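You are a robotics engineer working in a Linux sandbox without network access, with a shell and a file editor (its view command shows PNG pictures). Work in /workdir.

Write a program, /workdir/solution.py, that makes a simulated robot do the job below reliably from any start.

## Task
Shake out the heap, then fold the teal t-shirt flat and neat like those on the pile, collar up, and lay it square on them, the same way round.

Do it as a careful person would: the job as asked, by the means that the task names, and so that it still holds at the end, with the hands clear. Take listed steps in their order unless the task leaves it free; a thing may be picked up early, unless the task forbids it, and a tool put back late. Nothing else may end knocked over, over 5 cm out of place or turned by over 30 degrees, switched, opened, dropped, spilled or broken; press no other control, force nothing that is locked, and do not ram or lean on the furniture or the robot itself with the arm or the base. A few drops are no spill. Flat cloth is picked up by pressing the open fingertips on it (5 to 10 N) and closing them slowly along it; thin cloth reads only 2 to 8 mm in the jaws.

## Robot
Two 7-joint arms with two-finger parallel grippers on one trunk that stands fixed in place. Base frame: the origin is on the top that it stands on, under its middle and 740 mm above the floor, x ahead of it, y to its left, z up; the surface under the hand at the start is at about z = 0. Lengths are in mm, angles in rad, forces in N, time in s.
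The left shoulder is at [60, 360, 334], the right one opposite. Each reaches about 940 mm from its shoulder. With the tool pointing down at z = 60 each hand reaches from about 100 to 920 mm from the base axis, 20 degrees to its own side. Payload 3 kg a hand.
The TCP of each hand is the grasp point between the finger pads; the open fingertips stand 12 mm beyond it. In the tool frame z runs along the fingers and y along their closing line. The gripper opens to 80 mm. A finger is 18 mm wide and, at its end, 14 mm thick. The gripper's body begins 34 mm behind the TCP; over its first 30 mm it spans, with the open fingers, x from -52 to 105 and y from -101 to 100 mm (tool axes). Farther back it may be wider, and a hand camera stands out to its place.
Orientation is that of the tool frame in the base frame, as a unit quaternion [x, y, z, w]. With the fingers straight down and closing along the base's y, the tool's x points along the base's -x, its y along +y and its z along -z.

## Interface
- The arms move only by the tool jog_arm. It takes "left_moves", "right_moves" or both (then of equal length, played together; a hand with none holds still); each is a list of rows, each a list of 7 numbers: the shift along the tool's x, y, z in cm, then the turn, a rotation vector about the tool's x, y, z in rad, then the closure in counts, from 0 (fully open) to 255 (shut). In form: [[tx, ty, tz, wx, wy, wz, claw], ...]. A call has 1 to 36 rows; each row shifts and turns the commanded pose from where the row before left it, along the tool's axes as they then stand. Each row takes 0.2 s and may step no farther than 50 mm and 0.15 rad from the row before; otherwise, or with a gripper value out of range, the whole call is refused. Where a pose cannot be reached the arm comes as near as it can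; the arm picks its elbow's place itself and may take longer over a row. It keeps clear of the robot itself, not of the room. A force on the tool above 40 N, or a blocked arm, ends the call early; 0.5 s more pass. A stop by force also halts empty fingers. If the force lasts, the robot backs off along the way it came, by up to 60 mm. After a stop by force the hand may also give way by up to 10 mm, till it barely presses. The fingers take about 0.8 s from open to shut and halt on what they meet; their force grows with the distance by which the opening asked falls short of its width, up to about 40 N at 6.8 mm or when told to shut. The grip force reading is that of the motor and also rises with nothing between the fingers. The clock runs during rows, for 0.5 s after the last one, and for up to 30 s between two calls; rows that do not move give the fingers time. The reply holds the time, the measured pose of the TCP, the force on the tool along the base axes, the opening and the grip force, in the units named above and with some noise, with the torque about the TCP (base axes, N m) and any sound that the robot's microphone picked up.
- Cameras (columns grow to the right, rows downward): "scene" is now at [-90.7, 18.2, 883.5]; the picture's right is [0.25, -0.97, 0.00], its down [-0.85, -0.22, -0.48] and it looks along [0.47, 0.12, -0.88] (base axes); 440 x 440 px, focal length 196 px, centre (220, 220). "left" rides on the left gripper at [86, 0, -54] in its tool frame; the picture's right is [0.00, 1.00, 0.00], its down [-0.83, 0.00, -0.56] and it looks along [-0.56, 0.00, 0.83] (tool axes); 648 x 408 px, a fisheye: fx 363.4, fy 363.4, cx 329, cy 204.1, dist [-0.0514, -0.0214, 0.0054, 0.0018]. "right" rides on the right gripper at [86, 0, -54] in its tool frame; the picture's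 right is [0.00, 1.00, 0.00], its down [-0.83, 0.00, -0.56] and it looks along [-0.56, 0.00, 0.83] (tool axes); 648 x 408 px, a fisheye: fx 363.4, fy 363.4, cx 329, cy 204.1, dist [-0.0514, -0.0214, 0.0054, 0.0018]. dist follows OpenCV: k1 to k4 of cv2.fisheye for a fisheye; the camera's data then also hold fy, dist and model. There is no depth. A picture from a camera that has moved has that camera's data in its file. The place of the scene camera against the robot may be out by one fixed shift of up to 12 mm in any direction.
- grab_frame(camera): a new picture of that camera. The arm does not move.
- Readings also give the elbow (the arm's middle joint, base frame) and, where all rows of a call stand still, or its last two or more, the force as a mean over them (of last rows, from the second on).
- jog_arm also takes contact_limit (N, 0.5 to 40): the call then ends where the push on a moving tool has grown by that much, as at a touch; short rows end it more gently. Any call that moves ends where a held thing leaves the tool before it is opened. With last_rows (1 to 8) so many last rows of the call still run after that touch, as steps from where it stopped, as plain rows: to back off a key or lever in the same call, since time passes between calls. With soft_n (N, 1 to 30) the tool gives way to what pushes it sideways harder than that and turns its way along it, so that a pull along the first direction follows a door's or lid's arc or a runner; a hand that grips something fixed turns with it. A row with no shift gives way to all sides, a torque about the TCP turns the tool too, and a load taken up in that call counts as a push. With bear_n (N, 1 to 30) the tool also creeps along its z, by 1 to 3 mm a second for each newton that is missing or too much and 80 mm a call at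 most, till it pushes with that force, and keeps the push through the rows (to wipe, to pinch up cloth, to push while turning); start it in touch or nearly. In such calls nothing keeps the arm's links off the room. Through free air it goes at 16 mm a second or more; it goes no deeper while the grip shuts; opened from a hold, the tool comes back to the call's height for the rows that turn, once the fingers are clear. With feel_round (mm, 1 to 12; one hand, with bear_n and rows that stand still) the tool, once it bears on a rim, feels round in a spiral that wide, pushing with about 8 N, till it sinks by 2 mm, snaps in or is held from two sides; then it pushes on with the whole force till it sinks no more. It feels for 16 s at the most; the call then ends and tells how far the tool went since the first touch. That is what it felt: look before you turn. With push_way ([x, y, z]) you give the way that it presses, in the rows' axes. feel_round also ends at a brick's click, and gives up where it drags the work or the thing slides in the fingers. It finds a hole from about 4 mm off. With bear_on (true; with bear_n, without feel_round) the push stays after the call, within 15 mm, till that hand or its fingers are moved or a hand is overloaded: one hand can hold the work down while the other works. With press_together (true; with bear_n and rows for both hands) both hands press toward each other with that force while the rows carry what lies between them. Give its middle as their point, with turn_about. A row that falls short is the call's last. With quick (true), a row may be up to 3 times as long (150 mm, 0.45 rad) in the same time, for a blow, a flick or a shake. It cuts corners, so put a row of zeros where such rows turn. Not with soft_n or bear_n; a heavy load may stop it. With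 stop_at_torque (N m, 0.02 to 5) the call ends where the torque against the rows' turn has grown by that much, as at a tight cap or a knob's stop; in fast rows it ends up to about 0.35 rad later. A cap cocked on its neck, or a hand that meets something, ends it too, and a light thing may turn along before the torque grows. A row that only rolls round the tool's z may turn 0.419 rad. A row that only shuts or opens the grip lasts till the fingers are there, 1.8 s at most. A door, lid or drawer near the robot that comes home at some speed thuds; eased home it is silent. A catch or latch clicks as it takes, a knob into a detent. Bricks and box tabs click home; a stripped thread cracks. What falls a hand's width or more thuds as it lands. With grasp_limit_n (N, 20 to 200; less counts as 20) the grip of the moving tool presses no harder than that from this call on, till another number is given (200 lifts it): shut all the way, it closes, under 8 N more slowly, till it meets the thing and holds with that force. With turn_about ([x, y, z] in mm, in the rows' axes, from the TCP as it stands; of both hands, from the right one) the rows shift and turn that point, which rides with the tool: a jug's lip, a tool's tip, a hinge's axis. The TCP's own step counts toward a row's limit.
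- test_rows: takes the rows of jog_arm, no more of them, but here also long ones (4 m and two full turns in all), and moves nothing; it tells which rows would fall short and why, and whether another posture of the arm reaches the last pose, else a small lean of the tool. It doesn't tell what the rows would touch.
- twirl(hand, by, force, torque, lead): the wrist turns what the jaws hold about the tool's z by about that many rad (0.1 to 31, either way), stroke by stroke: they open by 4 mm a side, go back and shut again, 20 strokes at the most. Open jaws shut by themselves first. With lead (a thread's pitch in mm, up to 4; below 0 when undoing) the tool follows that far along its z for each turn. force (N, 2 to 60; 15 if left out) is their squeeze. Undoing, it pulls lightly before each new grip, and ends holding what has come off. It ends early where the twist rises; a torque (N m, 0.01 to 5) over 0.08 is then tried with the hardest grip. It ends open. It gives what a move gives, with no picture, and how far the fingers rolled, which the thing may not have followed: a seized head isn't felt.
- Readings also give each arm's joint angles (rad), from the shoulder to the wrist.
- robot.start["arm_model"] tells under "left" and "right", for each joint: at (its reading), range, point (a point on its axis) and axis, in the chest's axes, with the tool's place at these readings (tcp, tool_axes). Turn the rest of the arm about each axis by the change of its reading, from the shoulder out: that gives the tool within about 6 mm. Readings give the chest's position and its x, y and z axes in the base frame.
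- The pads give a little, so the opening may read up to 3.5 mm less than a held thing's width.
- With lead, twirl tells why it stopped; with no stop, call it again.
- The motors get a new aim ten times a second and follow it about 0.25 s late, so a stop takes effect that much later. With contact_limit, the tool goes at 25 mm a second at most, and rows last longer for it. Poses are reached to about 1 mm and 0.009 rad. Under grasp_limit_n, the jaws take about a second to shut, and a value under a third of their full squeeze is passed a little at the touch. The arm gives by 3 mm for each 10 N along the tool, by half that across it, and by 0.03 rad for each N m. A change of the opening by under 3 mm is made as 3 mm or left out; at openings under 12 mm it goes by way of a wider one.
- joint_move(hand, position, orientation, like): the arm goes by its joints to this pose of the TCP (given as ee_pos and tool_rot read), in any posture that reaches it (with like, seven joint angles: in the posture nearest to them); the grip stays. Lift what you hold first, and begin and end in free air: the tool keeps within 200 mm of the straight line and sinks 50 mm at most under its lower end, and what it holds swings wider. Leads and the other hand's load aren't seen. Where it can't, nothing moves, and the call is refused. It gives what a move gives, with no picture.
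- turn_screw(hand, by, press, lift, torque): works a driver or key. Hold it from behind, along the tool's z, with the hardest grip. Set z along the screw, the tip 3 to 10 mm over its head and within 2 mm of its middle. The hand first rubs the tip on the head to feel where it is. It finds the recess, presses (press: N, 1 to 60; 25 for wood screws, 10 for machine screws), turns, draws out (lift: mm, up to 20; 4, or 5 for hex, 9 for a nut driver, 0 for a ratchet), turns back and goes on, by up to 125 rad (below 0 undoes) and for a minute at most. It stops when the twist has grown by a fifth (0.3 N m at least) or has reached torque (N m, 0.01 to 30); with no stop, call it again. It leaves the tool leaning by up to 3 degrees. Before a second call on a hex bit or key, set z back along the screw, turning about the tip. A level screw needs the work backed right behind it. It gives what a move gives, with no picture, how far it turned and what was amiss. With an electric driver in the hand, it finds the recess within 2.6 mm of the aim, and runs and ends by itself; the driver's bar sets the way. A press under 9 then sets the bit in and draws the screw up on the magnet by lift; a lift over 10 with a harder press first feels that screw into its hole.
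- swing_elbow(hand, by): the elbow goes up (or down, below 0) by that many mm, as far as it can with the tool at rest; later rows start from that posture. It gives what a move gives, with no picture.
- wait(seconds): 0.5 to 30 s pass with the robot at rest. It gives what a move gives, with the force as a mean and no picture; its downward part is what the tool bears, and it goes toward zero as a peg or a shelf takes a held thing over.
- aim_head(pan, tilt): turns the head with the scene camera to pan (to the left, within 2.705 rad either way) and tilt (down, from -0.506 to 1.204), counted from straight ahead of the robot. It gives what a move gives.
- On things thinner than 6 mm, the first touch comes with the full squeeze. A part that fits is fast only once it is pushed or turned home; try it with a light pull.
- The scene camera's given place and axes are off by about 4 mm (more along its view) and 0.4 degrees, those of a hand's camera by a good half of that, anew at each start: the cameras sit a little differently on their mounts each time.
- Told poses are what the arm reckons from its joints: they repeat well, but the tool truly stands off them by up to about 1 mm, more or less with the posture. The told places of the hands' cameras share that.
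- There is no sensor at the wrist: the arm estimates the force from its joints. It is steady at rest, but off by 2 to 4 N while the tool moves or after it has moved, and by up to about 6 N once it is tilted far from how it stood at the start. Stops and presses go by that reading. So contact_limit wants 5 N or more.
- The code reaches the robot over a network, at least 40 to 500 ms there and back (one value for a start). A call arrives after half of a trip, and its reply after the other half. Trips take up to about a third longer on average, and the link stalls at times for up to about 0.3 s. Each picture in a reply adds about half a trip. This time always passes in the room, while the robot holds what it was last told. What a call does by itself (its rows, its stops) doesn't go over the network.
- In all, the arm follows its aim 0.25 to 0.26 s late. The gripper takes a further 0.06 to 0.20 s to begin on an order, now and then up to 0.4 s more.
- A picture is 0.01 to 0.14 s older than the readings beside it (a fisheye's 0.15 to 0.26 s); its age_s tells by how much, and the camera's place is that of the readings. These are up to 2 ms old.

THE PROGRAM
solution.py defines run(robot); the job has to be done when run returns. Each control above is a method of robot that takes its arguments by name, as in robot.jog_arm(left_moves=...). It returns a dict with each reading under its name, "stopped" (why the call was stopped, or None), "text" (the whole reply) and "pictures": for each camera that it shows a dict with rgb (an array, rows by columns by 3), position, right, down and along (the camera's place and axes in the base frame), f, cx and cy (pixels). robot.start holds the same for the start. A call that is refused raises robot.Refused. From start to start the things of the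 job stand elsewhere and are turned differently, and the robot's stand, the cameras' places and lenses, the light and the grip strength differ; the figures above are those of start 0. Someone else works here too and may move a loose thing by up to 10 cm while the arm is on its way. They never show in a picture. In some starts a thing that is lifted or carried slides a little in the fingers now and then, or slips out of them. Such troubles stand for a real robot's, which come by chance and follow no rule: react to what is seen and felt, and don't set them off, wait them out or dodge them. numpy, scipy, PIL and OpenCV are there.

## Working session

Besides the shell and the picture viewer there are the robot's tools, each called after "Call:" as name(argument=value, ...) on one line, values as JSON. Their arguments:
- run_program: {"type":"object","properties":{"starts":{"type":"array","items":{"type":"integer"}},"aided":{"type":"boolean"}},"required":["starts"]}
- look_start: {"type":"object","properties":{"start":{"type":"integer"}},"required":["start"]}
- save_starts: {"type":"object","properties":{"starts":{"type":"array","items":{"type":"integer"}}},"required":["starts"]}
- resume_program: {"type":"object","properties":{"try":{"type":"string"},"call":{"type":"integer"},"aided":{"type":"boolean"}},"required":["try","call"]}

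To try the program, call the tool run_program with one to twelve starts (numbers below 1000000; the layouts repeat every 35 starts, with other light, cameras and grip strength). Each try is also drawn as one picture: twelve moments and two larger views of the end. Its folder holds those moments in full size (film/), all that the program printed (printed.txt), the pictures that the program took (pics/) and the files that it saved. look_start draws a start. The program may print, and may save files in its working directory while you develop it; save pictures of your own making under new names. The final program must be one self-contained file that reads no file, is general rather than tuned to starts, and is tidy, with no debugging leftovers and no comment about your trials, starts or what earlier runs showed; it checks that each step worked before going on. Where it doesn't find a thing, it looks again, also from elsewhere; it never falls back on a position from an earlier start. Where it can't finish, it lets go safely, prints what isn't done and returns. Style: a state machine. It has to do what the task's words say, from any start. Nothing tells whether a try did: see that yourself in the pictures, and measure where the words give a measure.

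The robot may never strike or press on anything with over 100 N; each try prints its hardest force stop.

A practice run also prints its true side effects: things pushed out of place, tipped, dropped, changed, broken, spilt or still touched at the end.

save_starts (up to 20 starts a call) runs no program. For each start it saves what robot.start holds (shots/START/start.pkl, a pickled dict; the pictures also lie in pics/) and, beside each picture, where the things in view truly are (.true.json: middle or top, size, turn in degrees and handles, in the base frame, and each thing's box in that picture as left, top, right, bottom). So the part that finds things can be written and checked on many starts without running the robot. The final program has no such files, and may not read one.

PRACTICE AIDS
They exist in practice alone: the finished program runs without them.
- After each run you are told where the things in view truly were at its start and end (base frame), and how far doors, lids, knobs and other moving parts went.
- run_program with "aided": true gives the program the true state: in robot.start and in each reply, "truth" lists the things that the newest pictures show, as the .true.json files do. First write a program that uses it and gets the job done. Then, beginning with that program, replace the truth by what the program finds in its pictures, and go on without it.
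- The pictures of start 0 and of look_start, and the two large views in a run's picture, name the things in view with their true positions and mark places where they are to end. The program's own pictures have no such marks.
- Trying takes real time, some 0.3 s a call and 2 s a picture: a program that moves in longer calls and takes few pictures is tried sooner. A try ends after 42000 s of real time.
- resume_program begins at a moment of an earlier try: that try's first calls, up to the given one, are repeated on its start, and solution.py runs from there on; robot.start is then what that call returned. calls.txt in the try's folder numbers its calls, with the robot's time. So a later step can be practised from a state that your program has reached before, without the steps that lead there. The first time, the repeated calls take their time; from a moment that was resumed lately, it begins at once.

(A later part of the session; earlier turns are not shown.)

```bash
cd /workdir && sed -n 1,520p src/f_job.py
```

```text
# ---------------------------------------------------------------- the job
# Outlines of one half of the shirt: (along, across, how far that point has to lie inside the table's edge).

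LINE_OUTLINE = [(10, 0, 20), (50, 90, 20), (180, 90, 0), (320, 60, 0)]
SPREAD_OUTLINE = [(0, 0, 35), (0, 160, 35), (150, 160, 0), (300, 215, -20), (330, 100, -20), (330, 0, -20)]
FLAT_OUTLINE = [(0, 0, 10), (0, 160, 15), (125, 160, -10), (ARMPIT, 195, -15), (*CUFF, -10), (380, 160, -15),
                (BODY_LENGTH, 50, -15), (BODY_LENGTH, 0, -15)]
HOPELESS = -65


class Job:
    def __init__(self, robot):
        self.robot = robot
        self.arms = Arms(robot, self.above_pile)
        self.pile = None          # frame: its middle, pointing from the collar to the fold
        self.pile_print = None    # the middle of the print, in that frame
        self.home = None          # where the pile belongs, while its board is slid aside
        self.aside = None         # where the pile leaves room for folding
        self.hands = HANDS        # the hand on the side away from the pile comes first
        self.table = self.room = None
        self.places = None        # frames where the shirt can be folded, and their scores
        self.where = None         # about where the shirt is
        self.cloth = None         # the last look at it
        self.spread_at = None     # the frame at which it has just been spread
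        self.frame = None         # its frame, once it lies flat
        self.brushed = []         # the sides whose sleeve has been brushed out
        self.folded = []          # the sides that are folded in
        self.packet = None        # frame and width of the folded shirt
        self.tip_way = 0.0        # the way in which the tip pointed that one hand holds
        self.counts = collections.Counter()
        self.shunned = []         # pinches after which something went wrong
        self.last_check = self.survey
        self.missing, self.trouble = "the shirt is not folded", "none"

    # ------------------------------------------------------------ looking

    def above_pile(self, points):
        """How far points of a hand are clear of the table and the pile, counted double; an overlap counts more."""
        if self.pile is None:
            return 2 * points[..., 2]
        clear = np.maximum(beside(self.pile, PILE_SIZE, points), points[..., 2] - PILE_TOP + 4)
        return np.minimum(2 * clear, 5 * clear)

    def room_at(self, points):
        return self.table.sample(self.room, points)

    def photograph(self, centre, height):
        """A picture from above a place, by a hand that holds nothing."""
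        arms, options = self.arms, []
        free = [hand for hand in HANDS if not arms.holds(hand)]
        for hand, yaw, lower, aside, back in itertools.product(free, (0, 0.4, -0.4), (0, 60, 120), (0, 80, 160), (0, 100)):
            pose = np.array([centre[0] + 25 - back, centre[1] + aside * SIDE[hand], height - lower, yaw, 0.45 - back / height, 0])
            pose[:3] -= CAMERA_MOUNT @ tool_axes(pose)
            other = OTHER[hand]
            balls, slack = arm_shape(hand, pose, self.above_pile)
            others, _ = arm_shape(other, PARKED[other] if other in free else arms.pose[other], self.above_pile)
            cost = 10 * abs(yaw) + (lower + aside + 2 * back) / 8 + norm(pose[:3] - arms.pose[hand][:3]) / 200
            options.append((min(slack, clearance(balls, others), ENOUGH) - cost, hand, pose))
        _, hand, pose = max(options, key=lambda option: option[0])
        with contextlib.suppress(FellShort):
            arms.travel({h: pose if h == hand else PARKED[h] for h in free}, claw=0)
        if len(free) == 2:
            arms.straighten(free)
        return self.robot.grab_frame(camera=hand)["pictures"][hand]

    def overview(self):
        """The whole table in the scene camera, with the arms out of the way; after a trouble, also to both sides."""
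        self.arms.travel(PARKED, claw=0)
        cameras = []
        for pan in (0.0, 0.6, -0.6) if self.counts["in a row"] else (0.0,):
            self.robot.aim_head(pan=pan, tilt=0.95)
            cameras.append(self.robot.grab_frame(camera="scene")["pictures"]["scene"])
        return cameras

    def shirt_in(self, cameras, centre, reach, step=2.0):
        """The largest piece of teal that is not the pile, or None."""
        plan = Plan(cameras, centre, reach, 5.0, step)
        corners = box(self.pile, *np.add(PILE_SIZE, 24))
        hidden = [corners]
        for camera in cameras:
            eye = np.asarray(camera["position"])
            hidden.append(eye[:2] + (corners - eye[:2]) * (eye[2] - 5) / (eye[2] - PILE_TOP))
        pile = plan.inside(cv2.convexHull(np.vstack(hidden).astype(np.float32))[:, 0])
        blobs = plan.blobs(plan.teal & ~pile & (self.room_at(plan.points) > -150), 2500)
        return Cloth(plan, blobs[0]) if blobs else None

    def look(self, height=600, whole=True):
        """Look at the shirt; again from elsewhere if it is not, or not wholly, in the picture."""
        cameras, centre = [], self.where
        for _ in range(3):
            cameras.append(self.photograph(centre, height))
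            cloth = self.shirt_in(cameras, self.where, 430)
            if cloth is None:
                if not whole:
                    break
                afar = self.shirt_in(self.overview(), (400, 0), 800, 5.0)
                if afar is None:
                    break
                cameras, centre, self.where = [], afar.middle, afar.middle
                continue
            cut = cloth.mask & cloth.plan.grown(~cloth.plan.seen, 6)
            if not whole or not cut.any():
                break
            centre = (cloth.middle + cloth.plan.points[cut].mean(0)) / 2
        if cloth is None:
            raise Trouble("the shirt is not to be seen")
        self.cloth, self.where = cloth, (cloth.outline.min(0) + cloth.outline.max(0)) / 2
        return cloth

    def look_at_pile(self, near, top):
        """From above a place: the plan, the outline of the nearest pile and the middle of the print on it, or None."""
        plan = Plan([self.photograph(near, 450)], near, 300, top - 12, 1.5)
        blobs = [plan.hull(blob) for blob in plan.blobs(plan.teal, 12000)]
        blob = min(blobs, key=lambda blob: norm(plan.points[blob].mean(0) - near), default=None)
        if blob is None or plan.area(plan.print_on(blob)) < 1500:
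            return None
        return plan, plan.outline(blob), plan.points[plan.print_on(blob)].mean(0)

    def find_pile(self, near, top=PILE_TOP, leeway=15):
        """Measure the pile, if it is about there and of its size; tell whether it was."""
        for _ in range(2):
            sight = self.look_at_pile(near, top)
            if sight is None:
                return False
            _, outline, gears = sight
            near = outline.mean(0)
            frame, *size = fit_box(outline, bearing(gears - near))
            if abs(np.subtract(size, PILE_SIZE)).max() < leeway:
                self.pile, self.pile_print = frame, to_frame(frame, gears)
                return True
        return False

    # ------------------------------------------------------------ choosing places and hands

    def fit(self, frames, outline):
        """Above 0 for frames at which an outline lies well on the table and clear of the pile, else below."""
        outline = np.r_[outline, np.add(outline[1:], outline[:-1]) / 2]
        along, across, margin = np.r_[outline, outline * (1, -1, 1)].T
        points = to_world(frames[:, None], along, across)
        inner = to_world(frames[:, None], along, across / 3)
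        room = np.minimum(self.room_at(points) - margin, beside(self.pile, PILE_SIZE, np.array([points, inner])).min(0) - 35)
        return (np.interp(room.min(-1), (-1000, 0, 35), (-1000, 0, 12)) + 0.8 * np.minimum(room - 30, 0).mean(-1)
                - 0.03 * norm(points.mean(1) - (420, 0)))

    def slack(self, paths, **options):
        """How well the arms can make each candidate among strokes."""
        return best_hold(paths, self.above_pile, shunned=self.shunned, **options)[0]

    def choose(self, paths, bonus=0, least=-15, **options):
        """The best candidate among strokes, as its number and the poses of the hands that take part."""
        scores, poses = best_hold(paths, self.above_pile, shunned=self.shunned, **options)
        best = np.argmax(scores + bonus)
        if scores[best] < least:
            raise OutOfReach("the arms cannot reach")
        return best, {hand: way[best] for hand, way in poses.items() if not np.isnan(way[best]).any()}

    def prepare(self, paths, **options):
        """Choose the hands' poses for a stroke and go to its start; choose anew where the robot could not follow."""
        for leeway in (12, 16, 22, 30):
            _, stops = self.choose(paths, least=-40, **options)
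            self.arms.hover(stops)
            short = self.arms.rehearse(stops, leeway + 12 * self.counts["in a row"])
            if not short:
                return stops
            self.shunned.append({hand: stops[hand][1] for hand in short})
        raise OutOfReach("the arms cannot follow the way")

    def pile_wanted(self, packet=None, outline=None):
        """Where the pile has to be for both hands to lay the shirt on it: where it is, or more to its right."""
        shifts, slants = np.array([(0, 0), *itertools.product(range(40, 440, 20), (0, MOST_SLANT))]).T
        piles = slid(self.pile, -shifts, slants)
        paths = [path[:, 6:] for path in carry_strokes(piles, piles)] if packet is None else carry_strokes(packet, piles)
        scores = np.minimum(best_hold(paths, lambda points: 2 * points[..., 2], hands=HANDS)[0], 18)
        scores[0] -= 40 * self.counts["balks"]
        scores[1:] -= 6 + 8 * self.counts["pushes"] - np.minimum(self.room_at(piles[1:, :2]) - 100, 0)
        if packet is not None:
            struck = np.array([beside(board_under(pile), BOARD_SIZE, outline).min() < 8 for pile in piles[1:]])
            scores[1:][np.logical_or.accumulate(struck.reshape(-1, 2)).ravel()] = -np.inf
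        return piles[np.argmax(scores - 0.04 * shifts - 25 * slants)]

    def folding_slack(self, frames):
        """How well the arms reach every fold of a shirt that lies flat at these frames."""
        length, width = PACKET_SIZE
        fold = BODY_LENGTH - length
        pile = self.pile_wanted()
        carry = carry_strokes(np.c_[to_world(frames, fold, 0), frames[:, 2]], pile)
        packet = to_world(frames[:, None], np.linspace(fold, BODY_LENGTH, 5).repeat(2), np.tile((0.5, -0.5), 5) * width)
        scores = [np.minimum(2 * beside(board_under(pile), BOARD_SIZE, packet).min(-1) - 40, ENOUGH),
                  self.slack([path[:, :8] for path in carry], hands=HANDS),
                  self.slack(half_strokes(frames, [(10, 66), (10, -66)], fold)) + 8,
                  *(self.slack(side_strokes(frames, sign, (14, 146), (330, 205)), turns=side_turns(sign)) for sign in (1, -1))]
        return np.min(scores, 0) + 0.05 * (np.sum(scores, 0) - len(scores) * ENOUGH)

    def hem_slack(self, frames):
        """How well the arms can lay a shirt out by its hem at these frames."""
        stops = ((BODY_LENGTH + 20, 480), (230, 230), (14, 22))
        paths = [stroke(*[(to_world(frames, along, across), height, frames[:, 2]) for along, height in stops])
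                 for across in (146, -146)]
        return self.slack(paths)

    def find_places(self):
        """Where the shirt can be laid flat so that every fold is in reach, even if it lands a little off."""
        def room_for(frames):
            return self.fit(frames, FLAT_OUTLINE) - 2 * abs(frames[:, 2] - self.pile[2])

        def arms_for(frames):
            slack = np.minimum(self.hem_slack(frames), self.folding_slack(frames))
            return np.minimum(slack, 5 + slack / 2)

        frames, exact = search(room_for, arms_for, self.pile[2] + np.radians(np.arange(-90, 91, 10)))
        frames, exact = frames[:400:2], exact[:400:2]
        landed = [np.c_[to_world(frames, *off), frames[:, 2]] for off in itertools.product((-22, 2), (-14, 14))]
        scores = np.mean([exact, *(room_for(frames) + arms_for(off) for off in landed)], 0)
        good = np.argsort(-scores)[:np.sum(scores > scores.max() - 15)]
        self.places = frames[good], scores[good]
        return exact[0]

    def room_wanted(self):
        """Where the pile leaves room for folding: where it is or, on a tight table, slid aside."""
        pile = aside = self.pile
        for farther in slid(pile, np.arange(40, 210, 10)):
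            if self.room_at(box(farther, *PILE_SIZE)).min() < -15 or board_push(farther, pile, HANDS)[0] < 5:
                break
            aside = farther
        here = there = self.find_places()
        if here < -8 and aside is not pile:
            self.pile = aside
            there = self.find_places()
            self.pile = pile
        if max(here, there) < HOPELESS:
            raise OutOfReach("the table has no room for folding that the arms can reach")
        return aside if there > here + 8 else pile

    def hem_corner(self, sign):
        """Where to pinch the hem's corner on one side, in the shirt's frame."""
        local = to_frame(self.frame, self.cloth.outline)
        local = local[local[:, 0] < 120]
        return local[np.argmax(sign * local[:, 1] - local[:, 0])] + (4, -14 * sign)

    def sleeve_tip(self, sign):
        """The middle of the outermost piece of outline of one sleeve, in the shirt's frame."""
        local = to_frame(self.frame, self.cloth.outline)
        local = local[local[:, 0] > ARMPIT - 40]
        return local[sign * local[:, 1] > (sign * local[:, 1]).max() - 22].mean(0)

    def crumpled_sleeve(self):
        """The side of a sleeve that is still to be brushed out, or 0."""
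        short = [sign for sign in (1, -1) if abs(self.sleeve_tip(sign)[1]) < CUFF[1] - 26 and sign not in self.brushed]
        return short[0] if short else 0

    def edges(self, sign, along):
        return self.cloth.side(self.frame, sign, along)

    def too_wide(self, sign):
        """By how much a folded side lies too far out, at places along the part that will be on top."""
        along = np.arange(170, 370, 10)
        return self.edges(sign, along) - np.polyval(FOLDED_SIDE, along)

    # ------------------------------------------------------------ moves that several states share

    def holder(self):
        """The hand that holds the shirt."""
        for hand in self.hands:
            if self.arms.holds(hand):
                return hand
        raise Trouble("the shirt has slipped from the hand")

    def hanger(self):
        """A hand from which the shirt hangs, or None."""
        return next((hand for hand in self.hands if self.arms.holds(hand) and self.arms.pose[hand][2] > CLEAR + 10), None)

    def take_tip(self, reach):
        """Pinch the shirt with one hand where reach is greatest along its outline, or at the next best tip."""
        cloth = self.cloth
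        reach = reach + np.minimum(self.room_at(cloth.outline), 0) + 4 * np.minimum(beside(self.pile, PILE_SIZE, cloth.outline) - 60, 0)
        for least in (0, 0, 0, -20, -20, -20):
            tip, way = cloth.tip(reach)
            grip = (tip - 22 * way)[None]
            path = stroke((grip, 170, bearing(way)), (grip, PRESS, bearing(way)), (grip, 330, bearing(way)))
            for hand in self.hands if self.room_at(grip) > 10 else ():
                with contextlib.suppress(OutOfReach):
                    self.arms.pinch(self.choose([path], least=least, turns=[(0, 0.5, -0.5)], hands=[hand])[1], 40)
                    self.tip_way = bearing(way)
                    return
            reach[norm(cloth.outline - tip) < 70] = -np.inf
        raise OutOfReach("no tip of the shirt is in reach")

    def lay(self, stops, hanging, step=46.0):
        """Lift the cloth by the first way points until it hangs still, lay it out and let go."""
        self.arms.move(part(stops, 0, hanging), step=step, rest=3)
        self.arms.check_hold(stops)
        self.put_down(part(stops, hanging), step)

    def flip(self, paths, turns, opening, thickness=LEAST_GRIP):
        """Pinch the cloth, carry it over and leave it there."""
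        stops = self.prepare(paths, turns=turns)
        self.arms.pinch(stops, opening, thickness)
        self.put_down(part(stops, 2), 32.0)

    def put_down(self, stops, step):
        """Take the cloth through these way points but the last two, by which the hands leave it."""
        self.arms.move(part(stops, 0, -2), step=step)
        self.arms.check_hold(stops)
        self.arms.let_go(part(stops, -2))
        self.counts["in a row"] = 0

    def slide_board(self, goal):
        """Push the board with a free hand until the pile is at this frame."""
        arms = self.arms
        free = [hand for hand in HANDS if not arms.holds(hand)]
        score, hand, poses = board_push(self.pile, goal, free)
        if score < -40:
            raise OutOfReach("the pile's board is out of reach")
        arms.travel({h: poses[0] if h == hand else PARKED[h] for h in free}, claw=0)
        arms.move({hand: poses[1:2]}, step=30.0)
        arms.move({hand: poses[2:3]}, step=6.0)
        if self.home is None:
            self.home = self.pile
        arms.move({hand: poses[3:4]}, step=12.0, rest=1)
        self.pile = goal
        arms.move({hand: poses[4:]}, step=25.0)

    def hold_high(self, hand, place):
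        """Let the shirt hang free from one hand, as near above a place as the arm likes."""
        self.arms.travel({OTHER[hand]: PARKED[OTHER[hand]]}, claw=0)
        held = self.arms.pose[hand]
        places = place + np.array(list(itertools.product((0, 60, -60), repeat=2)))
        closing = held[3] + np.pi / 2 + bearing(places - SHOULDER[hand][:2]) - bearing(held[:2] - SHOULDER[hand][:2])
        path = stroke(*((held[:2], height, held[3] + np.pi / 2) for height in (max(held[2], 250), 520)), (places, 560, closing))
        self.arms.move(self.choose([path], -0.1 * norm(places - place), -60, hands=[hand], held=self.arms.pose)[1])
        self.arms.check_hold([hand])

    # ------------------------------------------------------------ states: shaking out

    def survey(self):
        """Find the pile, the heap and the free part of the table."""
        self.table = plan = Plan(self.overview(), (400, 0), 800, 0.0, 5.0)
        blobs = [blob for blob in plan.blobs(plan.teal, 8000) if 100 < plan.points[blob].mean(0)[0] < 800][:2]
        blobs.sort(key=lambda blob: -plan.area(plan.print_on(plan.hull(blob))))
        for pile, heap in itertools.permutations(blobs, 2):
            if self.find_pile(plan.points[pile].mean(0)):
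                self.where = plan.points[heap].mean(0)
                self.room = find_room(plan, heap, beside(board_under(self.pile), BOARD_SIZE, plan.points) < 20)
                self.aside = self.room_wanted()
                self.hands = sorted(HANDS, key=lambda hand: SIDE[hand] * self.pile[1])
                return self.pick_up
        raise Trouble("the heap and the pile are not both to be seen")

    def pick_up(self):
        """Pinch the tip that sticks out farthest."""
        self.last_check = self.pick_up
        cloth = self.look()
        self.take_tip(norm(cloth.outline - cloth.middle))
        return self.make_room

    def make_room(self):
        """If the pile is in the way, hold the shirt up with one hand and slide the board aside with the other."""
        arms = self.arms
        if abs(to_frame(self.pile, self.aside[:2])[1]) > 25:
            hand = self.holder()
            yaw = arms.pose[hand][3]
            self.hold_high(hand, to_world(self.pile, 0, -460))
            self.tip_way += arms.pose[hand][3] - yaw
            goal, self.aside = self.aside, self.pile
            self.slide_board(goal)
            self.find_pile(self.pile[:2])
            self.aside = self.pile
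        self.find_places()
        return self.shake

    def shake(self):
        """Shake the shirt out from one hand and draw it along the table, so that its far tip shows."""
        arms = self.arms
        self.counts["regrips"] = 0
        hand = self.holder()
        held = arms.pose[hand]
        out = held[:2] - SHOULDER[hand][:2]
        start = held[:2] + max(330 - norm(out), 0) * unit(out)
        closing = self.tip_way + wrap(held[3] + np.pi / 2 - self.tip_way, np.pi)

        def draw(frames):
            along = closing + wrap(frames[:, 2] + np.pi - closing)
            return stroke((start, max(held[2], 250), closing), (frames[:, :2], 610, along), (frames[:, :2], 480, along),
                          (to_world(frames, 200, 0), 305, along), (to_world(frames, 400, 0), 130, along))

        def arms_for(frames):
            line = draw(frames)
            tip = stroke(*[(to_world(frames, 60, across), PRESS, frames[:, 2]) for across in (0, -80, 0, 80, 0)])
            drawn = self.slack([line], hands=[hand], held=arms.pose)
            met = self.slack([line[:, [-1] * 5], tip], turns=[[0], (0, 0.6, -0.6)], hands=[hand, OTHER[hand]])
            return np.minimum(drawn, met) - 8 * abs(wrap(frames[:, 2] - SIDE[hand] * np.pi / 2))

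        self.last_check = self.pick_up
        frames, _ = search(lambda frames: self.fit(frames, LINE_OUTLINE), arms_for,
                           SIDE[hand] * np.pi / 2 + np.radians(np.arange(-60, 61, 15)))
        way = self.choose([draw(frames[:1])], least=-35, hands=[hand], held=arms.pose)[1][hand]
        arms.travel({OTHER[hand]: PARKED[OTHER[hand]]}, claw=0)
        arms.move({hand: way[:2]})
        arms.jerk([hand], 70)
        arms.check_hold([hand])
        arms.move({hand: way[2:]})
        self.where = to_world(frames[0], 100, 0)
        return self.take_far_tip

    def take_far_tip(self):
        """Pinch the tip farthest from the holding hand, on its slimmer side: a sleeve rather than the hem."""
        arms = self.arms
        holder = self.holder()
        hand, held = OTHER[holder], arms.pose[holder]
        cloth = self.look(430, whole=False)
        line = np.r_[held[:2], bearing(cloth.middle - held[:2])]
        along, across = to_frame(line, cloth.outline).T
        line[:2], _ = cloth.tip(along - 0.3 * abs(across))
        sign = min((1, -1), key=lambda sign: cloth.side(line, sign, (-60, -75, -90)).sum())
        grip = to_world(line, -20, sign * np.clip(cloth.side(line, sign, [-20]) - 12, 0, 25))
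        path = stroke((grip, CLEAR, line[2]), (grip, PRESS + 2, line[2]))
        kept = stroke(*[(held[None, :2], held[2], held[3] + np.pi / 2)] * 2)
        _, stops = self.choose([kept, path], turns=[[0], (0, 0.6, -0.6)], hands=[holder, hand])
        arms.pinch({hand: stops[hand]}, 40)
        if norm(line[:2] - held[:2]) > 320:
            return self.spread
        arms.release([holder])  # the shirt hung short, so this hand had it somewhere in the middle
        self.tip_way = line[2]
        return self.shake

    def spread(self):
        """Stretch the shirt between both hands, shake it so that it unrolls, and lay it down."""
        arms = self.arms
        grips = [arms.pose[hand][:2] for hand in HANDS]
        closing = [arms.pose[hand][3] + np.pi / 2 for hand in HANDS]
        wanted = self.places[0][0, 2] + np.pi
        span = min(1.2 * norm(arms.pose["left"][:3] - arms.pose["right"][:3]), CUFF_SPAN) / 2

        def strokes(frames):
            return [path[:, 2:] for path in lay_strokes(frames, grips, closing, 380, (-27, 320, span), (310, 35, span - 5))]

        def arms_for(frames):
            corners = [stroke(*[(to_world(frames, 14, across), PRESS, frames[:, 2])] * 2) for across in (-146, 146)]
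            return np.minimum(self.slack(strokes(frames), hands=HANDS, held=arms.pose),
                              self.slack(corners, turns=hem_turns(), hands=HANDS)) - 15 * abs(wrap(frames[:, 2] - wanted))

        frames, _ = search(lambda frames: self.fit(frames, SPREAD_OUTLINE), arms_for, wanted + np.radians(np.arange(-60, 61, 10)))
        self.last_check, self.where, self.counts["turnovers"] = self.assess, to_world(frames[0], 170, 0), 0
        _, stops = self.choose(strokes(frames[:1]), least=-50, hands=HANDS, held=arms.pose)
        arms.move(part(stops, 0, 4))
        arms.pull_taut(10)
        arms.move(part(stops, 3, 4))
        arms.jerk(HANDS, 110)
        self.lay(part(stops, 3), 1)
        self.spread_at = frames[0]
        return self.assess

    def assess(self):
        """See how far the shirt lies open, and go on from there."""
        self.last_check, self.folded, self.counts["tucks"] = self.assess, [], 0
        cloth, turnovers = self.look(), self.counts["turnovers"]
        frame, misfit = cloth.find_hem()
        if misfit > 8:
            return self.regrip if self.spread_at is not None and self.counts["regrips"] < 2 else self.pick_up
        self.frame = frame
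        collar = cloth.collar(self.frame)[:, 0].max()
        shoulders = cloth.end(self.frame, 1, (-130, -90, 90, 130)) - collar + (47, 27, 27, 47)
        short = max(BODY_LENGTH - 10 - collar, -shoulders.min(), 2.5 * misfit)
        sleeves = [abs(self.sleeve_tip(sign)[1]) for sign in (1, -1)]
        twisted = turnovers and max(sleeves) < BODY_WIDTH / 2 - 5  # the seams are not at the sides
        again = self.pick_up if twisted or turnovers > 4 + cloth.print_shows else self.turn_over
        if cloth.print_shows or short > 16 + turnovers:
            return again
        if self.folding_slack(self.frame[None]) < min(-15, self.places[1][0] - 20) - 4 * turnovers:
            return again
        self.spread_at = None
        if self.crumpled_sleeve():
            return self.brush_sleeve
        return again if min(sleeves) < BODY_WIDTH / 2 - 9 else self.fold_side

    def brush_sleeve(self):
        """Hold the shirt down with one hand and brush out a sleeve that lies folded back with the other."""
        arms = self.arms
        self.brushed.append(self.crumpled_sleeve())
        try:
            stops = self.prepare(brush_strokes(self.frame[None], self.brushed[-1]), turns=[(0, 0.6, -0.6), [0]])
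        except OutOfReach:
            return self.assess
        holder, brush = sorted(HANDS, key=lambda hand: norm(stops[hand][2] - stops[hand][1]))
        arms.touch_down({holder: stops[holder]}, claw_for(36))
        arms.move({holder: raised(arms.pose[holder], [-PRESS_DEPTH]), brush: stops[brush][1:2]}, claw_for(36), step=20.0, rest=1)
        arms.move({brush: stops[brush][2:3]}, step=14.0)
        arms.move(part(stops, 3))
        return self.assess

    def regrip(self):
        """The two grips were not both cuffs: find a cuff among the tips that hung down, and take it."""
        cloth = self.cloth
        along, across = to_frame(self.spread_at, cloth.outline).T
        self.spread_at = None
        self.counts["regrips"] += 1
        ends = [cloth.tip(sign * across + 0.7 * along) for sign in (1, -1)]
        notch, tips = cloth.notch(along < 260)
        if notch > 31:  # it hung from collar and hem, folded lengthwise; the sleeves hang shorter than the hem
            cuff = min(tips, key=lambda tip: min(norm(tip - end) for end, _ in ends))
            self.take_tip(-norm(cloth.outline - cuff))
            return self.make_room
        if along.min() > 100:
            return self.pick_up
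        cuff = cloth.tip(0.25 * abs(across) - along)  # it hung from a cuff and the hem, and the other cuff lowest
        other = max(ends, key=lambda end: norm(end[0] - cuff[0]))
        paths = [stroke(*(((tip - 18 * way)[None], height, bearing(way)) for height in (CLEAR, PRESS))) for tip, way in (cuff, other)]
        try:
            _, stops = self.choose(paths, least=-10, turns=[(0, 0.6, -0.6)] * 2)
        except OutOfReach:
            self.take_tip(-norm(cloth.outline - cuff[0]))
            return self.make_room
        self.arms.pinch(stops, 40)
        return self.spread

    def turn_over(self):
        """Hang the shirt from its hem and lay it out on its other face: chest down at a place for folding."""
        self.spread_at = None
```

```bash
cd /workdir && sed -n 520,760p src/f_job.py
```

```text
        self.spread_at = None
        grips = [to_world(self.frame, *self.hem_corner(sign)) for sign in (1, -1)]
        chest_up = self.cloth.print_shows or not self.counts["turnovers"]
        frames, scores = self.places
        reachable = self.slack(turn_over_strokes(frames, grips, self.frame[2]), turns=hem_turns()) > -15
        if chest_up and reachable.any():
            frames, scores = frames[reachable], scores[reachable]
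        else:
            wanted = frames[0, 2] + (0 if chest_up else np.pi)

            def arms_for(frames):
                slack = self.slack(turn_over_strokes(frames, grips, self.frame[2]), turns=hem_turns())
                return np.minimum(slack, 25) - 25 * abs(wrap(frames[:, 2] - wanted))

            frames, scores = search(lambda frames: self.fit(frames, FLAT_OUTLINE), arms_for,
                                    self.frame[2] + np.radians(np.arange(80, 281, 10)))
            frames, scores = frames[:1], scores[:1]
        try:
            best, stops = self.choose(turn_over_strokes(frames, grips, self.frame[2]), 3 * scores, turns=hem_turns())
        except OutOfReach:
            return self.pick_up
        self.arms.pinch(stops, 30)
        self.counts["turnovers"] += 1
        self.brushed = []
        self.where = to_world(frames[best], BODY_LENGTH / 2, 0)
        self.lay(part(stops, 2), 4)
        return self.assess

    # ------------------------------------------------------------ states: folding

    def fold_side(self):
        """Fold one side of the body in, with its sleeve."""
        frame = self.frame
        sign = -self.folded[0] if self.folded else 1 if to_frame(frame, self.pile[:2])[1] > 0 else -1
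        along, out = self.sleeve_tip(sign) * (1, sign) - (0, 8)
        sleeve = (along, out) if out > BODY_WIDTH / 2 + 15 else (CUFF[0], self.edges(sign, CUFF[:1])[0] - 13)
        corner = 16, np.median(self.edges(sign, (40, 50, 60))) - 13
        wider = np.clip(-0.6 * np.median(self.too_wide(-sign)), -10, 10) if self.folded else 4
        self.flip(side_strokes(frame[None], sign, corner, sleeve, wider, 10), side_turns(sign), 36)
        self.folded.append(sign)
        return self.check_sides

    def check_sides(self):
        """See that the folded sides are straight and that no sleeve sticks out."""
        self.last_check = self.check_sides
        cloth = self.look()
        if np.ptp(to_frame(self.frame, cloth.outline)[:, 0]) < PACKET_SIZE[0] + 25:
            return self.check_packet
        sides = {-self.folded[0]: OPEN_SIDE} if len(self.folded) == 1 else dict.fromkeys((1, -1), FOLDED_SIDE)
        self.frame = cloth.squared(self.frame, sides)
        errors = [self.too_wide(sign) for sign in self.folded]
        if np.percentile(np.abs([*errors, sum(errors)]), 75, axis=1).max() > 20:
            return self.assess
        if cloth.collar(self.frame)[:, 0].max() < BODY_LENGTH - 45:
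            return self.assess
        if self.stray() is not None:
            return self.tuck if self.counts["tucks"] < 4 else self.assess
        return self.fold_half if len(self.folded) == 2 else self.fold_side

    def stray(self):
        """The point of a sleeve that sticks out past a folded side, or None."""
        along = np.arange(200, 370, 4)
        for sign in self.folded:
            edges = self.edges(sign, along)
            if edges.max() > np.median(self.edges(sign, np.arange(120, 230, 10))) + 17:
                return along[edges > edges.max() - 3].mean(), sign * edges.max()
        return None

    def tuck(self):
        """Turn a stray sleeve in."""
        self.counts["tucks"] += 1
        along, across = self.stray()
        path = flip_stroke(self.frame[None], (along, across - 7 * np.sign(across)), (along, 25 * np.sign(across)), 0, 48, 8)
        path[:, 1, 2] += 4
        self.flip([path], [(0, 0.4, -0.4)], 30)
        return self.check_sides

    def fold_half(self):
        """Fold the hem up to the shoulders."""
        cloth, frame = self.cloth, self.frame
        crease = cloth.collar(frame)[:, 0].max() - PACKET_SIZE[0]
        corners = [sign * (np.median(self.edges(sign, (25, 35, 45))) - 16) for sign in (1, -1)]
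        paths = half_strokes(frame[None], [(cloth.end(frame, -1, [across])[0] + 10, across) for across in corners], crease, 14)
        for path in paths:
            path[:, 1, 2] += 3
        self.flip(paths, [(0, 0.4, -0.4)] * 2, 42, thickness=2.8)
        self.where = to_world(frame, crease + PACKET_SIZE[0] / 2, 0)
        return self.check_packet

    def check_packet(self):
        """Measure the pile anew, and see that the folded shirt is of its size."""
        self.last_check = self.check_packet
        if not self.find_pile(self.pile[:2]):
            raise Trouble("the pile is not to be seen")
        cloth = self.look(450)
        frame, *size = fit_box(cloth.outline, self.frame[2])
        if abs(np.subtract(size, PILE_SIZE)).max() > 18:
            return self.pick_up
        self.frame = frame
        fold = np.median(cloth.end(frame, -1, np.arange(-70, 71, 10)))
        left, right = (np.median(self.edges(sign, fold + np.arange(20, 50, 5))) for sign in (1, -1))
        self.packet = np.r_[to_world(frame, fold, (left - right) / 2), frame[2]], left + right
        self.missing = "the folded shirt is not on the pile"
        return self.bring_pile

    # ------------------------------------------------------------ states: onto the pile

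    def bring_pile(self):
        """Slide the pile's board nearer, unless both hands reach over it."""
        goal = self.pile_wanted(self.packet[0], self.cloth.outline)
        if np.allclose(goal, self.pile):
            return self.carry
        self.counts["pushes"] += 1
        self.counts["balks"], self.shunned = 0, []
        self.slide_board(goal)
        return self.check_packet

    def carry(self):
        """Lift the folded shirt by the corners of its fold and lay it on the pile, chest up."""
        frame, width = self.packet
        self.counts["balks"] += 1
        stops = self.prepare(carry_strokes(frame[None], self.pile[None], width), hands=HANDS)
        self.counts["balks"] = self.counts["pushes"] = self.counts["gropes"] = 0
        self.arms.pinch(stops, 60, thickness=4.5)
        self.last_check = self.check_pile
        self.lay(part(stops, 2), 5, 30.0)
        self.counts["carries"] += 1
        return self.check_pile

    def fault_on_pile(self, leeway):
        """What is wrong with the shirt on the pile, or None."""
        offsets = []
        for sign in (1, -1):  # what droops over a side shows only from straight above that side
            sight = self.look_at_pile(to_world(self.pile, -70, sign * PILE_SIZE[1] / 2), PILE_TOP + 24)
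            if sight is None:
                return "the shirt does not lie chest up on the pile"
            outline, gears = (to_frame(self.pile, points) for points in sight[1:])
            if abs(outline[:, 0]).max() > PILE_SIZE[0] / 2 + 21 or (sign * outline[:, 1]).max() > PILE_SIZE[1] / 2 + 17:
                return "the shirt sticks out over the pile's edge"
            offsets.append([gears - self.pile_print, sight[0].neck(self.pile) - PILE_NECK])
        gears, neck = np.mean(offsets, 0)
        if (np.abs([gears, neck, gears - neck]) > leeway).any():
            return "the shirt does not lie square on the pile"
        return None

    def check_pile(self):
        """See that the shirt has left the table and lies square on the pile, with nothing sticking out."""
        self.last_check = self.check_pile
        astray = self.shirt_in(self.overview(), (400, 0), 800, 5.0)
        if astray is not None and astray.area > 12000:
            self.where, self.missing = astray.middle, "the shirt is not folded"
            return self.pick_up
        laying = np.clip(self.counts["carries"], 1, len(LEEWAYS))
        self.missing = self.fault_on_pile(LEEWAYS[laying - 1])
        if self.missing and laying < len(LEEWAYS):
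            return self.take_off
        return self.return_pile

    def take_off(self):
        """Take the shirt off the pile to begin anew, feeling for it at one place after another."""
        spots = ((88, -62), (30, 0), (-60, -65), (-60, 65), (88, 62))
        grip = to_world(self.pile[None], *spots[self.counts["gropes"] % len(spots)])
        self.counts["gropes"] += 1
        path = stroke((grip, PILE_TOP + CLEAR, self.pile[2]), (grip, PILE_TOP + 36, self.pile[2]))
        hand = max(self.hands, key=lambda hand: min(self.slack([path], hands=[hand])[0], 0))
        self.arms.pinch(self.prepare([path], hands=[hand]), 40)
        self.where, self.tip_way, self.missing = self.pile[:2], self.pile[2] + np.pi, "the shirt is not folded"
        return self.make_room

    def return_pile(self):
        """Slide the board back to where it was, and take the hands away."""
        self.last_check = self.return_pile
        if self.home is not None and (abs(to_frame(self.pile, self.home[:2])) > (35, 20)).any():
            self.slide_board(self.home)
            self.find_pile(self.pile[:2], PILE_TOP + 24, 30)
            return self.return_pile
        self.home = None
        self.arms.travel(PARKED, claw=0)
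        return None

    # ------------------------------------------------------------ states: when something goes wrong

    def set_down(self):
        """Open the hands and lift them clear; a shirt that hangs from them is first lowered onto the free table."""
        arms, holder = self.arms, self.hanger()
        if holder:
            with contextlib.suppress(Trouble):
                arms.release([OTHER[holder]])
                self.where = to_world(self.places[0][0], BODY_LENGTH / 2, 0)
                self.hold_high(holder, self.where)
                arms.move({holder: raised(arms.pose[holder], [100 - arms.pose[holder][2]])})
        arms.release(HANDS)

    def recover(self):
        """Keep one hand's hold if the shirt hangs from it; else open the hands, lift them clear and look again."""
        arms, holder = self.arms, self.hanger()
        self.counts.update(["troubles", "in a row"])
        stuck = self.counts["in a row"] % 3 == 0
        self.shunned.append(arms.last_pinch)
        arms.last_pinch = {}
        if holder and not stuck:
            arms.release([OTHER[holder]])
            self.tip_way = arms.pose[holder][3] + np.pi / 2
            return self.make_room
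        self.set_down()
        for hand in HANDS:
            arms.go_upright(hand, PARKED[hand])
        if stuck and self.last_check == self.survey:
            return self.give_up
        if stuck and self.last_check in (self.assess, self.check_sides, self.check_packet):
            return self.pick_up
        return self.last_check

    def give_up(self):
        self.last_check = self.give_up
        self.set_down()
        return self.return_pile

    def work(self, state, most_steps, most_troubles):
        """Run the states from this one on; tell whether they came to their end."""
        self.counts["troubles"] = 0
        for _ in range(most_steps):
            try:
                state = state()
            except (Trouble, self.robot.Refused, *UNREADABLE) as trouble:
                state, self.trouble = self.recover, str(trouble)
            if state is None or self.counts["troubles"] > most_troubles:
                break
        return state is None


def run(robot):
    job = Job(robot)
    if not job.work(job.survey, MOST_STEPS, MOST_TROUBLES):
        job.work(job.give_up, 8, 2)
    if job.missing:
        print(f"Not done: {job.missing}. Last trouble: {job.trouble}.")
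    if job.home is not None:
        print("Not done: the pile's board is not back in its place.")
```

```bash
cd /workdir && cat src/d_arms.py src/e_strokes.py
```

```text
# ---------------------------------------------------------------- moving the arms

PARKED = {hand: np.array([340, 540 * SIDE[hand], 380, 0.3 * SIDE[hand], 0, 0]) for hand in HANDS}
SHUT = 255
LEAST_GRIP = 0.7   # shut fingers that read no more than this are empty
PRESS_DEPTH = 1.8  # aiming this far past the first touch presses with 5 to 8 N


def claw_for(opening):
    return round(SHUT * (1 - opening / 80))


def route(hand, start, goal, bulge):
    """Poses from start to goal in a sweep round the shoulder, bulging (outward, upward) half way."""
    ends = np.array([start, goal], float)
    offsets = ends[:, :2] - SHOULDER[hand][:2]
    ends[:, :2] = np.c_[norm(offsets), bearing(offsets)]
    share = np.linspace(0, 1, 13)[:, None]
    poses = ends[0] + share * (ends[1] - ends[0]) + 4 * share * (1 - share) * [bulge[0], 0, bulge[1], 0, 0, 0]
    poses[:, :2] = SHOULDER[hand][:2] + poses[:, :1] * heading(poses[:, 1])
    return poses


def padded(poses, before, after):
    return np.pad(poses, ((before, after), (0, 0)), "edge")


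def raised(pose, by):
    return pose + np.multiply.outer(by, (0, 0, 1, 0, 0, 0))


def part(stops, start, end=None):
    return {hand: way[start:end] for hand, way in stops.items()}


class Arms:
    def __init__(self, robot, obstacle):
        self.robot, self.obstacle = robot, obstacle
        self.reading = robot.start
        self.pose = {hand: self.measured(hand) for hand in HANDS}
        self.claw = {hand: 0 for hand in HANDS}
        self.last_pinch = {}

    def measured(self, hand):
        place = np.array(self.reading[hand + "_ee_pos"], float)
        x, y, _ = Rotation.from_quat(self.reading[hand + "_tool_rot"]).as_matrix().T
        about = bearing(place - SHOULDER[hand]) + SIDE[hand] * self.reading[hand + "_joint angles"][6]
        lean = np.arcsin(x[2])
        return np.r_[place, about + wrap(bearing(-x) - about), lean, np.arcsin(np.clip(-y[2] / np.cos(lean), -1, 1))]

    def holds(self, hand):
        return self.claw[hand] == SHUT and self.reading[hand + "_width"] > LEAST_GRIP

    def check_hold(self, hands):
        for hand in hands:
            if not self.holds(hand):
                raise Trouble(f"the {hand} hand has no cloth")

    def rows(self, hand, path, claws=None):
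        """The rows that take a hand through these poses."""
        poses = np.vstack([self.pose[hand], path])
        axes = tool_axes(poses)
        shifts = np.einsum("nij,nj->ni", axes[:-1], np.diff(poses[:, :3], axis=0)) / 10
        turns = Rotation.from_matrix(axes[:-1] @ axes[1:].swapaxes(1, 2)).as_rotvec()
        closures = np.broadcast_to(self.claw[hand] if claws is None else claws, len(path))
        return [[*map(float, row), int(closure)] for row, closure in zip(np.c_[shifts, turns], closures)]

    def rehearse(self, stops, leeway):
        """The hands that, as the robot itself tells, would fall short of these way points by more than a leeway."""
        text = self.robot.test_rows(**{hand + "_moves": self.rows(hand, way) for hand, way in stops.items()})["text"]
        misses = [max(float(shift), 200 * float(turn)) for shift, turn in re.findall(r"([\d.]+) mm and ([\d.]+) rad", text)]
        if "fall short" not in text or max(misses, default=np.inf) <= leeway:
            return []
        return [hand for hand in stops if f"{hand} hand would" in text] or list(stops)

    def play(self, paths, claws=None, **options):
        """Go through these poses, one a row, and check that the last is reached; with cloth in hand, roughly will do."""
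        count = len(next(iter(paths.values())))
        moves = {hand: self.rows(hand, path, claws) for hand, path in paths.items()}
        for first in range(0, count, 36):
            last = min(first + 36, count) - 1
            self.reading = self.robot.jog_arm(**{hand + "_moves": moves[hand][first:last + 1] for hand in paths}, **options)
            stop, astray = self.reading["stopped"], False
            for hand, path in paths.items():
                now = self.measured(hand)
                miss = max(norm(now[:3] - path[last][:3]), 200 * norm(wrap(now[3:] - path[last][3:])))
                self.claw[hand] = moves[hand][last][6]
                self.pose[hand] = now if stop or miss > 15 else np.r_[now[:3], path[last][3:]]
                astray |= miss > (60 if self.holds(hand) else 15)
            if stop:
                raise Jolt(stop) if "the tool" in stop else Trouble(stop)
            if astray:
                raise FellShort("a hand fell short of its way")

    def stand(self, hands, claws, **options):
        self.play({hand: np.tile(self.pose[hand], (len(claws), 1)) for hand in hands}, claws, **options)

    def move(self, stops, claw=None, step=46.0, rest=0):
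        """Go through way points at a steady pace, both hands in time with each other."""
        ways = np.array([np.vstack([self.pose[hand], way]) for hand, way in stops.items()])
        legs = np.diff(ways, axis=1)
        rows = np.maximum(norm(legs[..., :3]) / step, abs(legs[..., 3:]).sum(-1) / 0.14).max(0)
        clock = np.r_[0, np.cumsum(rows + 1e-6)]
        ticks = np.linspace(0, clock[-1], int(np.ceil(clock[-1])) + 1)[1:]
        self.play({hand: padded(np.stack([np.interp(ticks, clock, column) for column in way.T], -1), 0, rest)
                   for hand, way in zip(stops, ways)}, claw)

    def travel(self, goals, claw=None):
        """Bring empty hands to these poses by a way that keeps the arms clear of each other."""
        routes = {}
        for hand in HANDS:
            start = self.pose[hand]
            if hand not in goals:
                routes[hand] = [start[None]]
                continue
            routes[hand] = [route(hand, start, goals[hand], bulge) for bulge in ((0, 0), (0, 70), (70, 40), (0, 220))]
            routes[hand].append(np.r_[route(hand, start, PARKED[hand], (0, 70)), route(hand, PARKED[hand], goals[hand], (0, 70))])
        best, best_score = None, -np.inf
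        for left, right in itertools.product(routes["left"], routes["right"]):
            for waits in ((0, 0), (len(right), 0), (0, len(left))):
                total = max(len(left) + waits[0], len(right) + waits[1])
                ways = {hand: padded(way, wait, total - wait - len(way)) for hand, way, wait in zip(HANDS, (left, right), waits)}
                (left_balls, left_slack), (right_balls, right_slack) = (arm_shape(h, ways[h], self.obstacle) for h in HANDS)
                slack = np.minimum(np.minimum(left_slack, right_slack), clearance(left_balls, right_balls))
                slack -= np.minimum(np.linspace(slack[0], slack[-1], total), ENOUGH) - ENOUGH
                length = np.max([norm(np.diff(way[:, :3], axis=0)) for way in ways.values()], 0).sum()
                score = min(slack.min(), ENOUGH - 1) - length / 60
                if score > best_score:
                    best, best_score = ways, score
        self.move({hand: best[hand] for hand in goals}, claw)

    def go_upright(self, hand, pose):
        """Go to a pose by the joints, ending with the elbow above the line from shoulder to wrist."""
        inward = -SIDE[hand] * bearing(pose[:2] - SHOULDER[hand][:2])
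        like = [inward, 0.0, 0.0, 2.6, -0.1, 0.3, -twist_of(hand, pose)]
        try:
            self.reading = self.robot.joint_move(hand=hand, position=pose[:3].tolist(), like=[float(q) for q in like],
                                                 orientation=Rotation.from_matrix(tool_axes(pose).T).as_quat().tolist())
        except self.robot.Refused:
            return
        self.pose[hand] = self.measured(hand)

    def straighten(self, hands):
        """The elbows wander sideways from move to move; set them upright again."""
        for hand in hands:
            if abs(self.reading[hand + "_joint angles"][2]) > 0.6:
                self.go_upright(hand, self.pose[hand])

    def hover(self, stops):
        """Bring empty hands to their first way points; the last way to close quarters is made with upright elbows."""
        goals = {hand: stops[hand][0] if hand in stops else PARKED[hand] for hand in HANDS if not self.holds(hand)}
        if all((10 * abs(goal - self.pose[hand]) < ALIKE).all() for hand, goal in goals.items()):
            return
        gap = goals["left"][:2] - goals["right"][:2] if len(goals) == 2 else np.array([np.inf, 0])
        if norm(gap) > 220:
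            self.travel(goals)
            return
        self.travel({hand: goals[hand] + np.r_[40 * SIDE[hand] * unit(gap), 0, 0, 0, 0] for hand in HANDS})
        for hand in HANDS:
            self.go_upright(hand, goals[hand])
        self.move({hand: [goals[hand]] for hand in HANDS})

    def jerk(self, hands, depth):
        """Shake what these hands hold, down and up again."""
        with contextlib.suppress(FellShort):
            self.play({hand: raised(self.pose[hand], -depth * np.array([1, 0, 1, 0, 1, 0, 0, 0])) for hand in hands}, quick=True)

    def pull_taut(self, force):
        """Draw the hands apart until the cloth between them pulls with this force."""
        line = unit(self.pose["left"][:3] - self.pose["right"][:3])
        for _ in range(5):
            if np.subtract(self.reading["right_force"], self.reading["left_force"]) @ line / 2 < force:
                with contextlib.suppress(FellShort):
                    self.move({hand: [self.pose[hand] + np.r_[10 * SIDE[hand] * line, 0, 0, 0]] for hand in HANDS})

    def touch_down(self, stops, claw):
        """Come down toward the second way points, the last bit slowly, until each hand has touched."""
        with contextlib.suppress(Jolt):
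            self.move({hand: raised(way[1], [4 + 6 * abs(way[1, 4])]) for hand, way in stops.items()}, claw, step=30.0)
        hands = list(stops)
        for _ in range(5):
            try:
                self.play({hand: raised(self.pose[hand], -0.3 * np.arange(1, 37)) for hand in hands}, contact_limit=6)
            except Jolt as touch:
                hands = [hand for hand in hands if f"{hand} hand" not in str(touch)]
            if not hands:
                return
        raise Trouble("the fingers found nothing to press on")

    def pinch(self, stops, opening, thickness=LEAST_GRIP):
        """Press the open fingertips on the cloth and close along it; once more if that gathers too little."""
        claw, empty = claw_for(opening), stops
        self.last_pinch = {hand: way[1] for hand, way in stops.items()}
        self.hover(stops)
        for again in (False, True):
            if again:
                self.let_go({hand: raised(self.pose[hand], [15]) for hand in empty}, opening)
            self.touch_down(empty, claw)
            depths = (PRESS_DEPTH + 0.6 * again) * np.array([0.3, 0.7, 1, 1, 1, 1, 1, 1])
            try:
                self.play({hand: raised(self.pose[hand], -depths) for hand in empty}, np.pad(np.linspace(claw, SHUT, 4), (3, 1), "edge"))
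            except Jolt:
                self.stand(empty, [SHUT] * 3)
            empty = {hand: way for hand, way in empty.items() if self.reading[hand + "_width"] <= thickness}
            if not empty:
                break
        self.check_hold(stops)

    def let_go(self, stops, opening=28):
        """Open the fingers a little and leave by these way points, as far as the arms can."""
        self.stand(stops, [claw_for(opening)])
        with contextlib.suppress(FellShort):
            self.move(stops, step=35.0)

    def release(self, hands):
        """Open these hands where they are and lift them clear."""
        self.let_go({hand: raised(self.pose[hand], [max(200 - self.pose[hand][2], 0)]) for hand in hands}, 40)


# ---------------------------------------------------------------- strokes with the cloth
# Each takes an array of frames and gives, for each hand that it needs, the way points for every frame.

PRESS = 16       # height of the TCP when the fingertips just meet flat cloth
CLEAR = 110      # height at which a hand is clear of it
TAKEN_UP = 13    # by so much a crease comes out nearer than half way between pinch and landing
MOST_SLANT = 0.4  # the fingertips can take the board along its edge by this share of their push
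TOE_IN = 0.17     # fingertips that turn inward keep the side folds of the hanging shirt shut
CUFF_SPAN = 420
PACKET_SIZE = (233, 180)
LAYING = ((-150, 214), (-36, 122), (69, 42), (89, 26), (109, 51), (109, 116))  # the hands' way along and above the pile
OPEN_SIDE = (0.0, BODY_WIDTH / 2)
FOLDED_SIDE = (0.022, 80)  # slope and half width at the hem: narrower there, as the lower half lies hidden


def flip_stroke(frames, start, end, closing, land, parts):
    """Pinch at start, carry the cloth over in an arch to end and leave it there."""
    start, end, closing = to_world(frames, *start), to_world(frames, *end), frames[:, 2] + closing
    half = (end - start) / 2
    arch = [(start + half * (1 - np.cos(t)), PRESS + (land - PRESS) * t / np.pi + 0.65 * norm(half) * np.sin(t), closing)
            for t in np.linspace(0, np.pi, parts + 1)]
    beyond = end + 18 * unit(half)
    return stroke((start, CLEAR, closing), *arch, (beyond, land + 25, closing), (beyond, CLEAR, closing))


def brush_strokes(frames, sign):
    """Hold the far shoulder down and sweep outward over a sleeve, just above flat cloth."""
    held, start, end = (to_world(frames, along, sign * out) for along, out in ((350, -100), (340, 70), (300, 245)))
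    closing = frames[:, 2] + sign * 0.25
    return [stroke(*((held, height, frames[:, 2]) for height in (CLEAR, PRESS, PRESS, CLEAR))),
            stroke((start, CLEAR, closing), (start, PRESS + 3, closing), (end, PRESS + 1, closing), (end, CLEAR, closing))]


def side_strokes(frames, sign, corner, sleeve, wider=0, parts=3):
    """Fold one side in; corner and sleeve are (along, out to that side)."""
    strokes = []
    for (along, out), land in ((corner, 26), (sleeve, 32)):
        half_way = np.polyval(FOLDED_SIDE, along) + wider + TAKEN_UP
        strokes.append(flip_stroke(frames, (along, sign * out), (along, sign * (2 * half_way - out)), np.pi / 2, land, parts))
    return strokes


def side_turns(sign):
    return [(0, sign * np.pi / 4), (0, -sign * np.pi / 4)]


def half_strokes(frames, grips, crease, parts=4):
    """Fold the hem up about a crease; grips are (along, across)."""
    return [flip_stroke(frames, (along, across), (2 * (crease - 8) - along, 1.06 * across), 0, 42, parts) for along, across in grips]


def lay_strokes(frames, grips, closing, lift, start, end):
    """Take two grips from where they are, let the cloth hang between them and lay it out.

    start and end are (along, height, half span) in the frames; the first grip ends on their right.
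    """
    middle, line = np.mean(grips, 0), bearing(grips[0] - grips[1])
    turn = wrap(frames[:, 2] - np.pi / 2 - line)
    over = to_world(frames, start[0], 0)
    stops = [(middle + share * (over - middle), height, line + share * turn,
              (1 - share) * norm(grips[0] - grips[1]) / 2 + share * start[2], share * turn)
             for share, height in ((0.15, 0.4 * lift), (0.45, 0.85 * lift), (0.75, lift), (1, lift))]
    for share in (0, 0.33, 0.67, 1):
        along, height, span = np.add(start, share * np.subtract(end, start))
        stops.append((to_world(frames, along, 0), height, line + turn, span, turn))
    strokes = []
    for grip, angle, side in zip(grips, closing, (1, -1)):
        way = [(place + side * np.asarray(span)[..., None] * heading(across), height, angle + turned)
               for place, height, across, span, turned in stops]
        place, _, last = way[-1]
        away = place + 20 * np.sign(end[0] - start[0]) * heading(frames[:, 2])
        strokes.append(stroke((grip, CLEAR, angle), (grip, PRESS, angle), *way, (away, 50, last), (place, CLEAR, last)))
    return strokes


def turn_over_strokes(frames, grips, closing):
    """Hang the shirt from the left and right corner of its hem and lay it on its other face."""
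    span = min(norm(grips[0] - grips[1]) + 15, BODY_WIDTH - 18) / 2
    return lay_strokes(frames, grips, [closing] * 2, 480, (BODY_LENGTH + 20, 440, span), (14, 22, span))


def hem_turns():
    return [(0, -np.pi / 4, np.pi / 2), (0, np.pi / 4, np.pi / 2)]


def carry_strokes(packets, piles, width=PACKET_SIZE[1]):
    """Hang the folded shirt from the corners of its fold and lay it on the pile, collar first.

    A packet's frame starts in the middle of its fold and points to its collar.
    """
    packets, piles = np.broadcast_arrays(packets, piles)
    lifted = np.c_[to_world(packets, 170, 0), packets[:, 2]]
    over = np.c_[to_world(piles, LAYING[0][0], 0), packets[:, 2] + wrap(piles[:, 2] - packets[:, 2])]
    piles = np.c_[piles[:, :2], over[:, 2]]
    stops = [(packets, 10, CLEAR), (packets, 10, PRESS + 7), (packets, 60, 150),
             *((lifted + share * (over - lifted), 0, PILE_TOP + PILE_SIZE[0] + 50) for share in (0, 0.33, 0.67, 1)),
             *((piles, along, PILE_TOP + height) for along, height in LAYING)]
    strokes = []
    for sign in (1, -1):
        path = stroke(*((to_world(frames, along, sign * (width / 2 - 18)), height, frames[:, 2]) for frames, along, height in stops))
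        path[:, 2:, 4] = -sign * TOE_IN
        strokes.append(path)
    return strokes


def board_push(pile, goal, hands):
    """The score, the hand and the poses of the best way to slide the pile's board toward a frame.

    Both fingertips push against the edge that faces away from it, which also turns that edge
    into their line. The hand leans away from the pile.
    """
    quarters = round((bearing(goal - pile) - pile[2]) / (np.pi / 2))
    turn = (0, 0, quarters * np.pi / 2 + np.clip(goal[2] - pile[2], -0.15, 0.15))
    board = board_under(pile) + turn
    distance, aside = to_frame(pile + turn, goal[:2])
    slant = np.clip(aside / distance, -MOST_SLANT, MOST_SLANT)
    start = -BOARD_SIZE[quarters % 2] / 2 - 10
    end = start + distance
    stops = [(start - 25, 170), (start - 25, 30), (start - 25, 16.5), (end, 16.5), (end - 25, 26), (end - 40, 170)]
    options = []
    for hand, half_turns in itertools.product(hands, range(-3, 4)):
        camera_ahead = half_turns % 2
        yaw, lean = board[2] + np.pi * half_turns, 0.55 if camera_ahead else -0.4
        poses = np.array([[*to_world(board, gone, slant * gone), height, yaw, lean, 0] for gone, height in stops])
        slack = arm_shape(hand, poses, lambda points: ENOUGH + points[..., 2])[1].min()
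        options.append((min(slack, 15) + 2 - 4 * camera_ahead, hand, poses))
    return max(options, key=lambda option: option[0])
```

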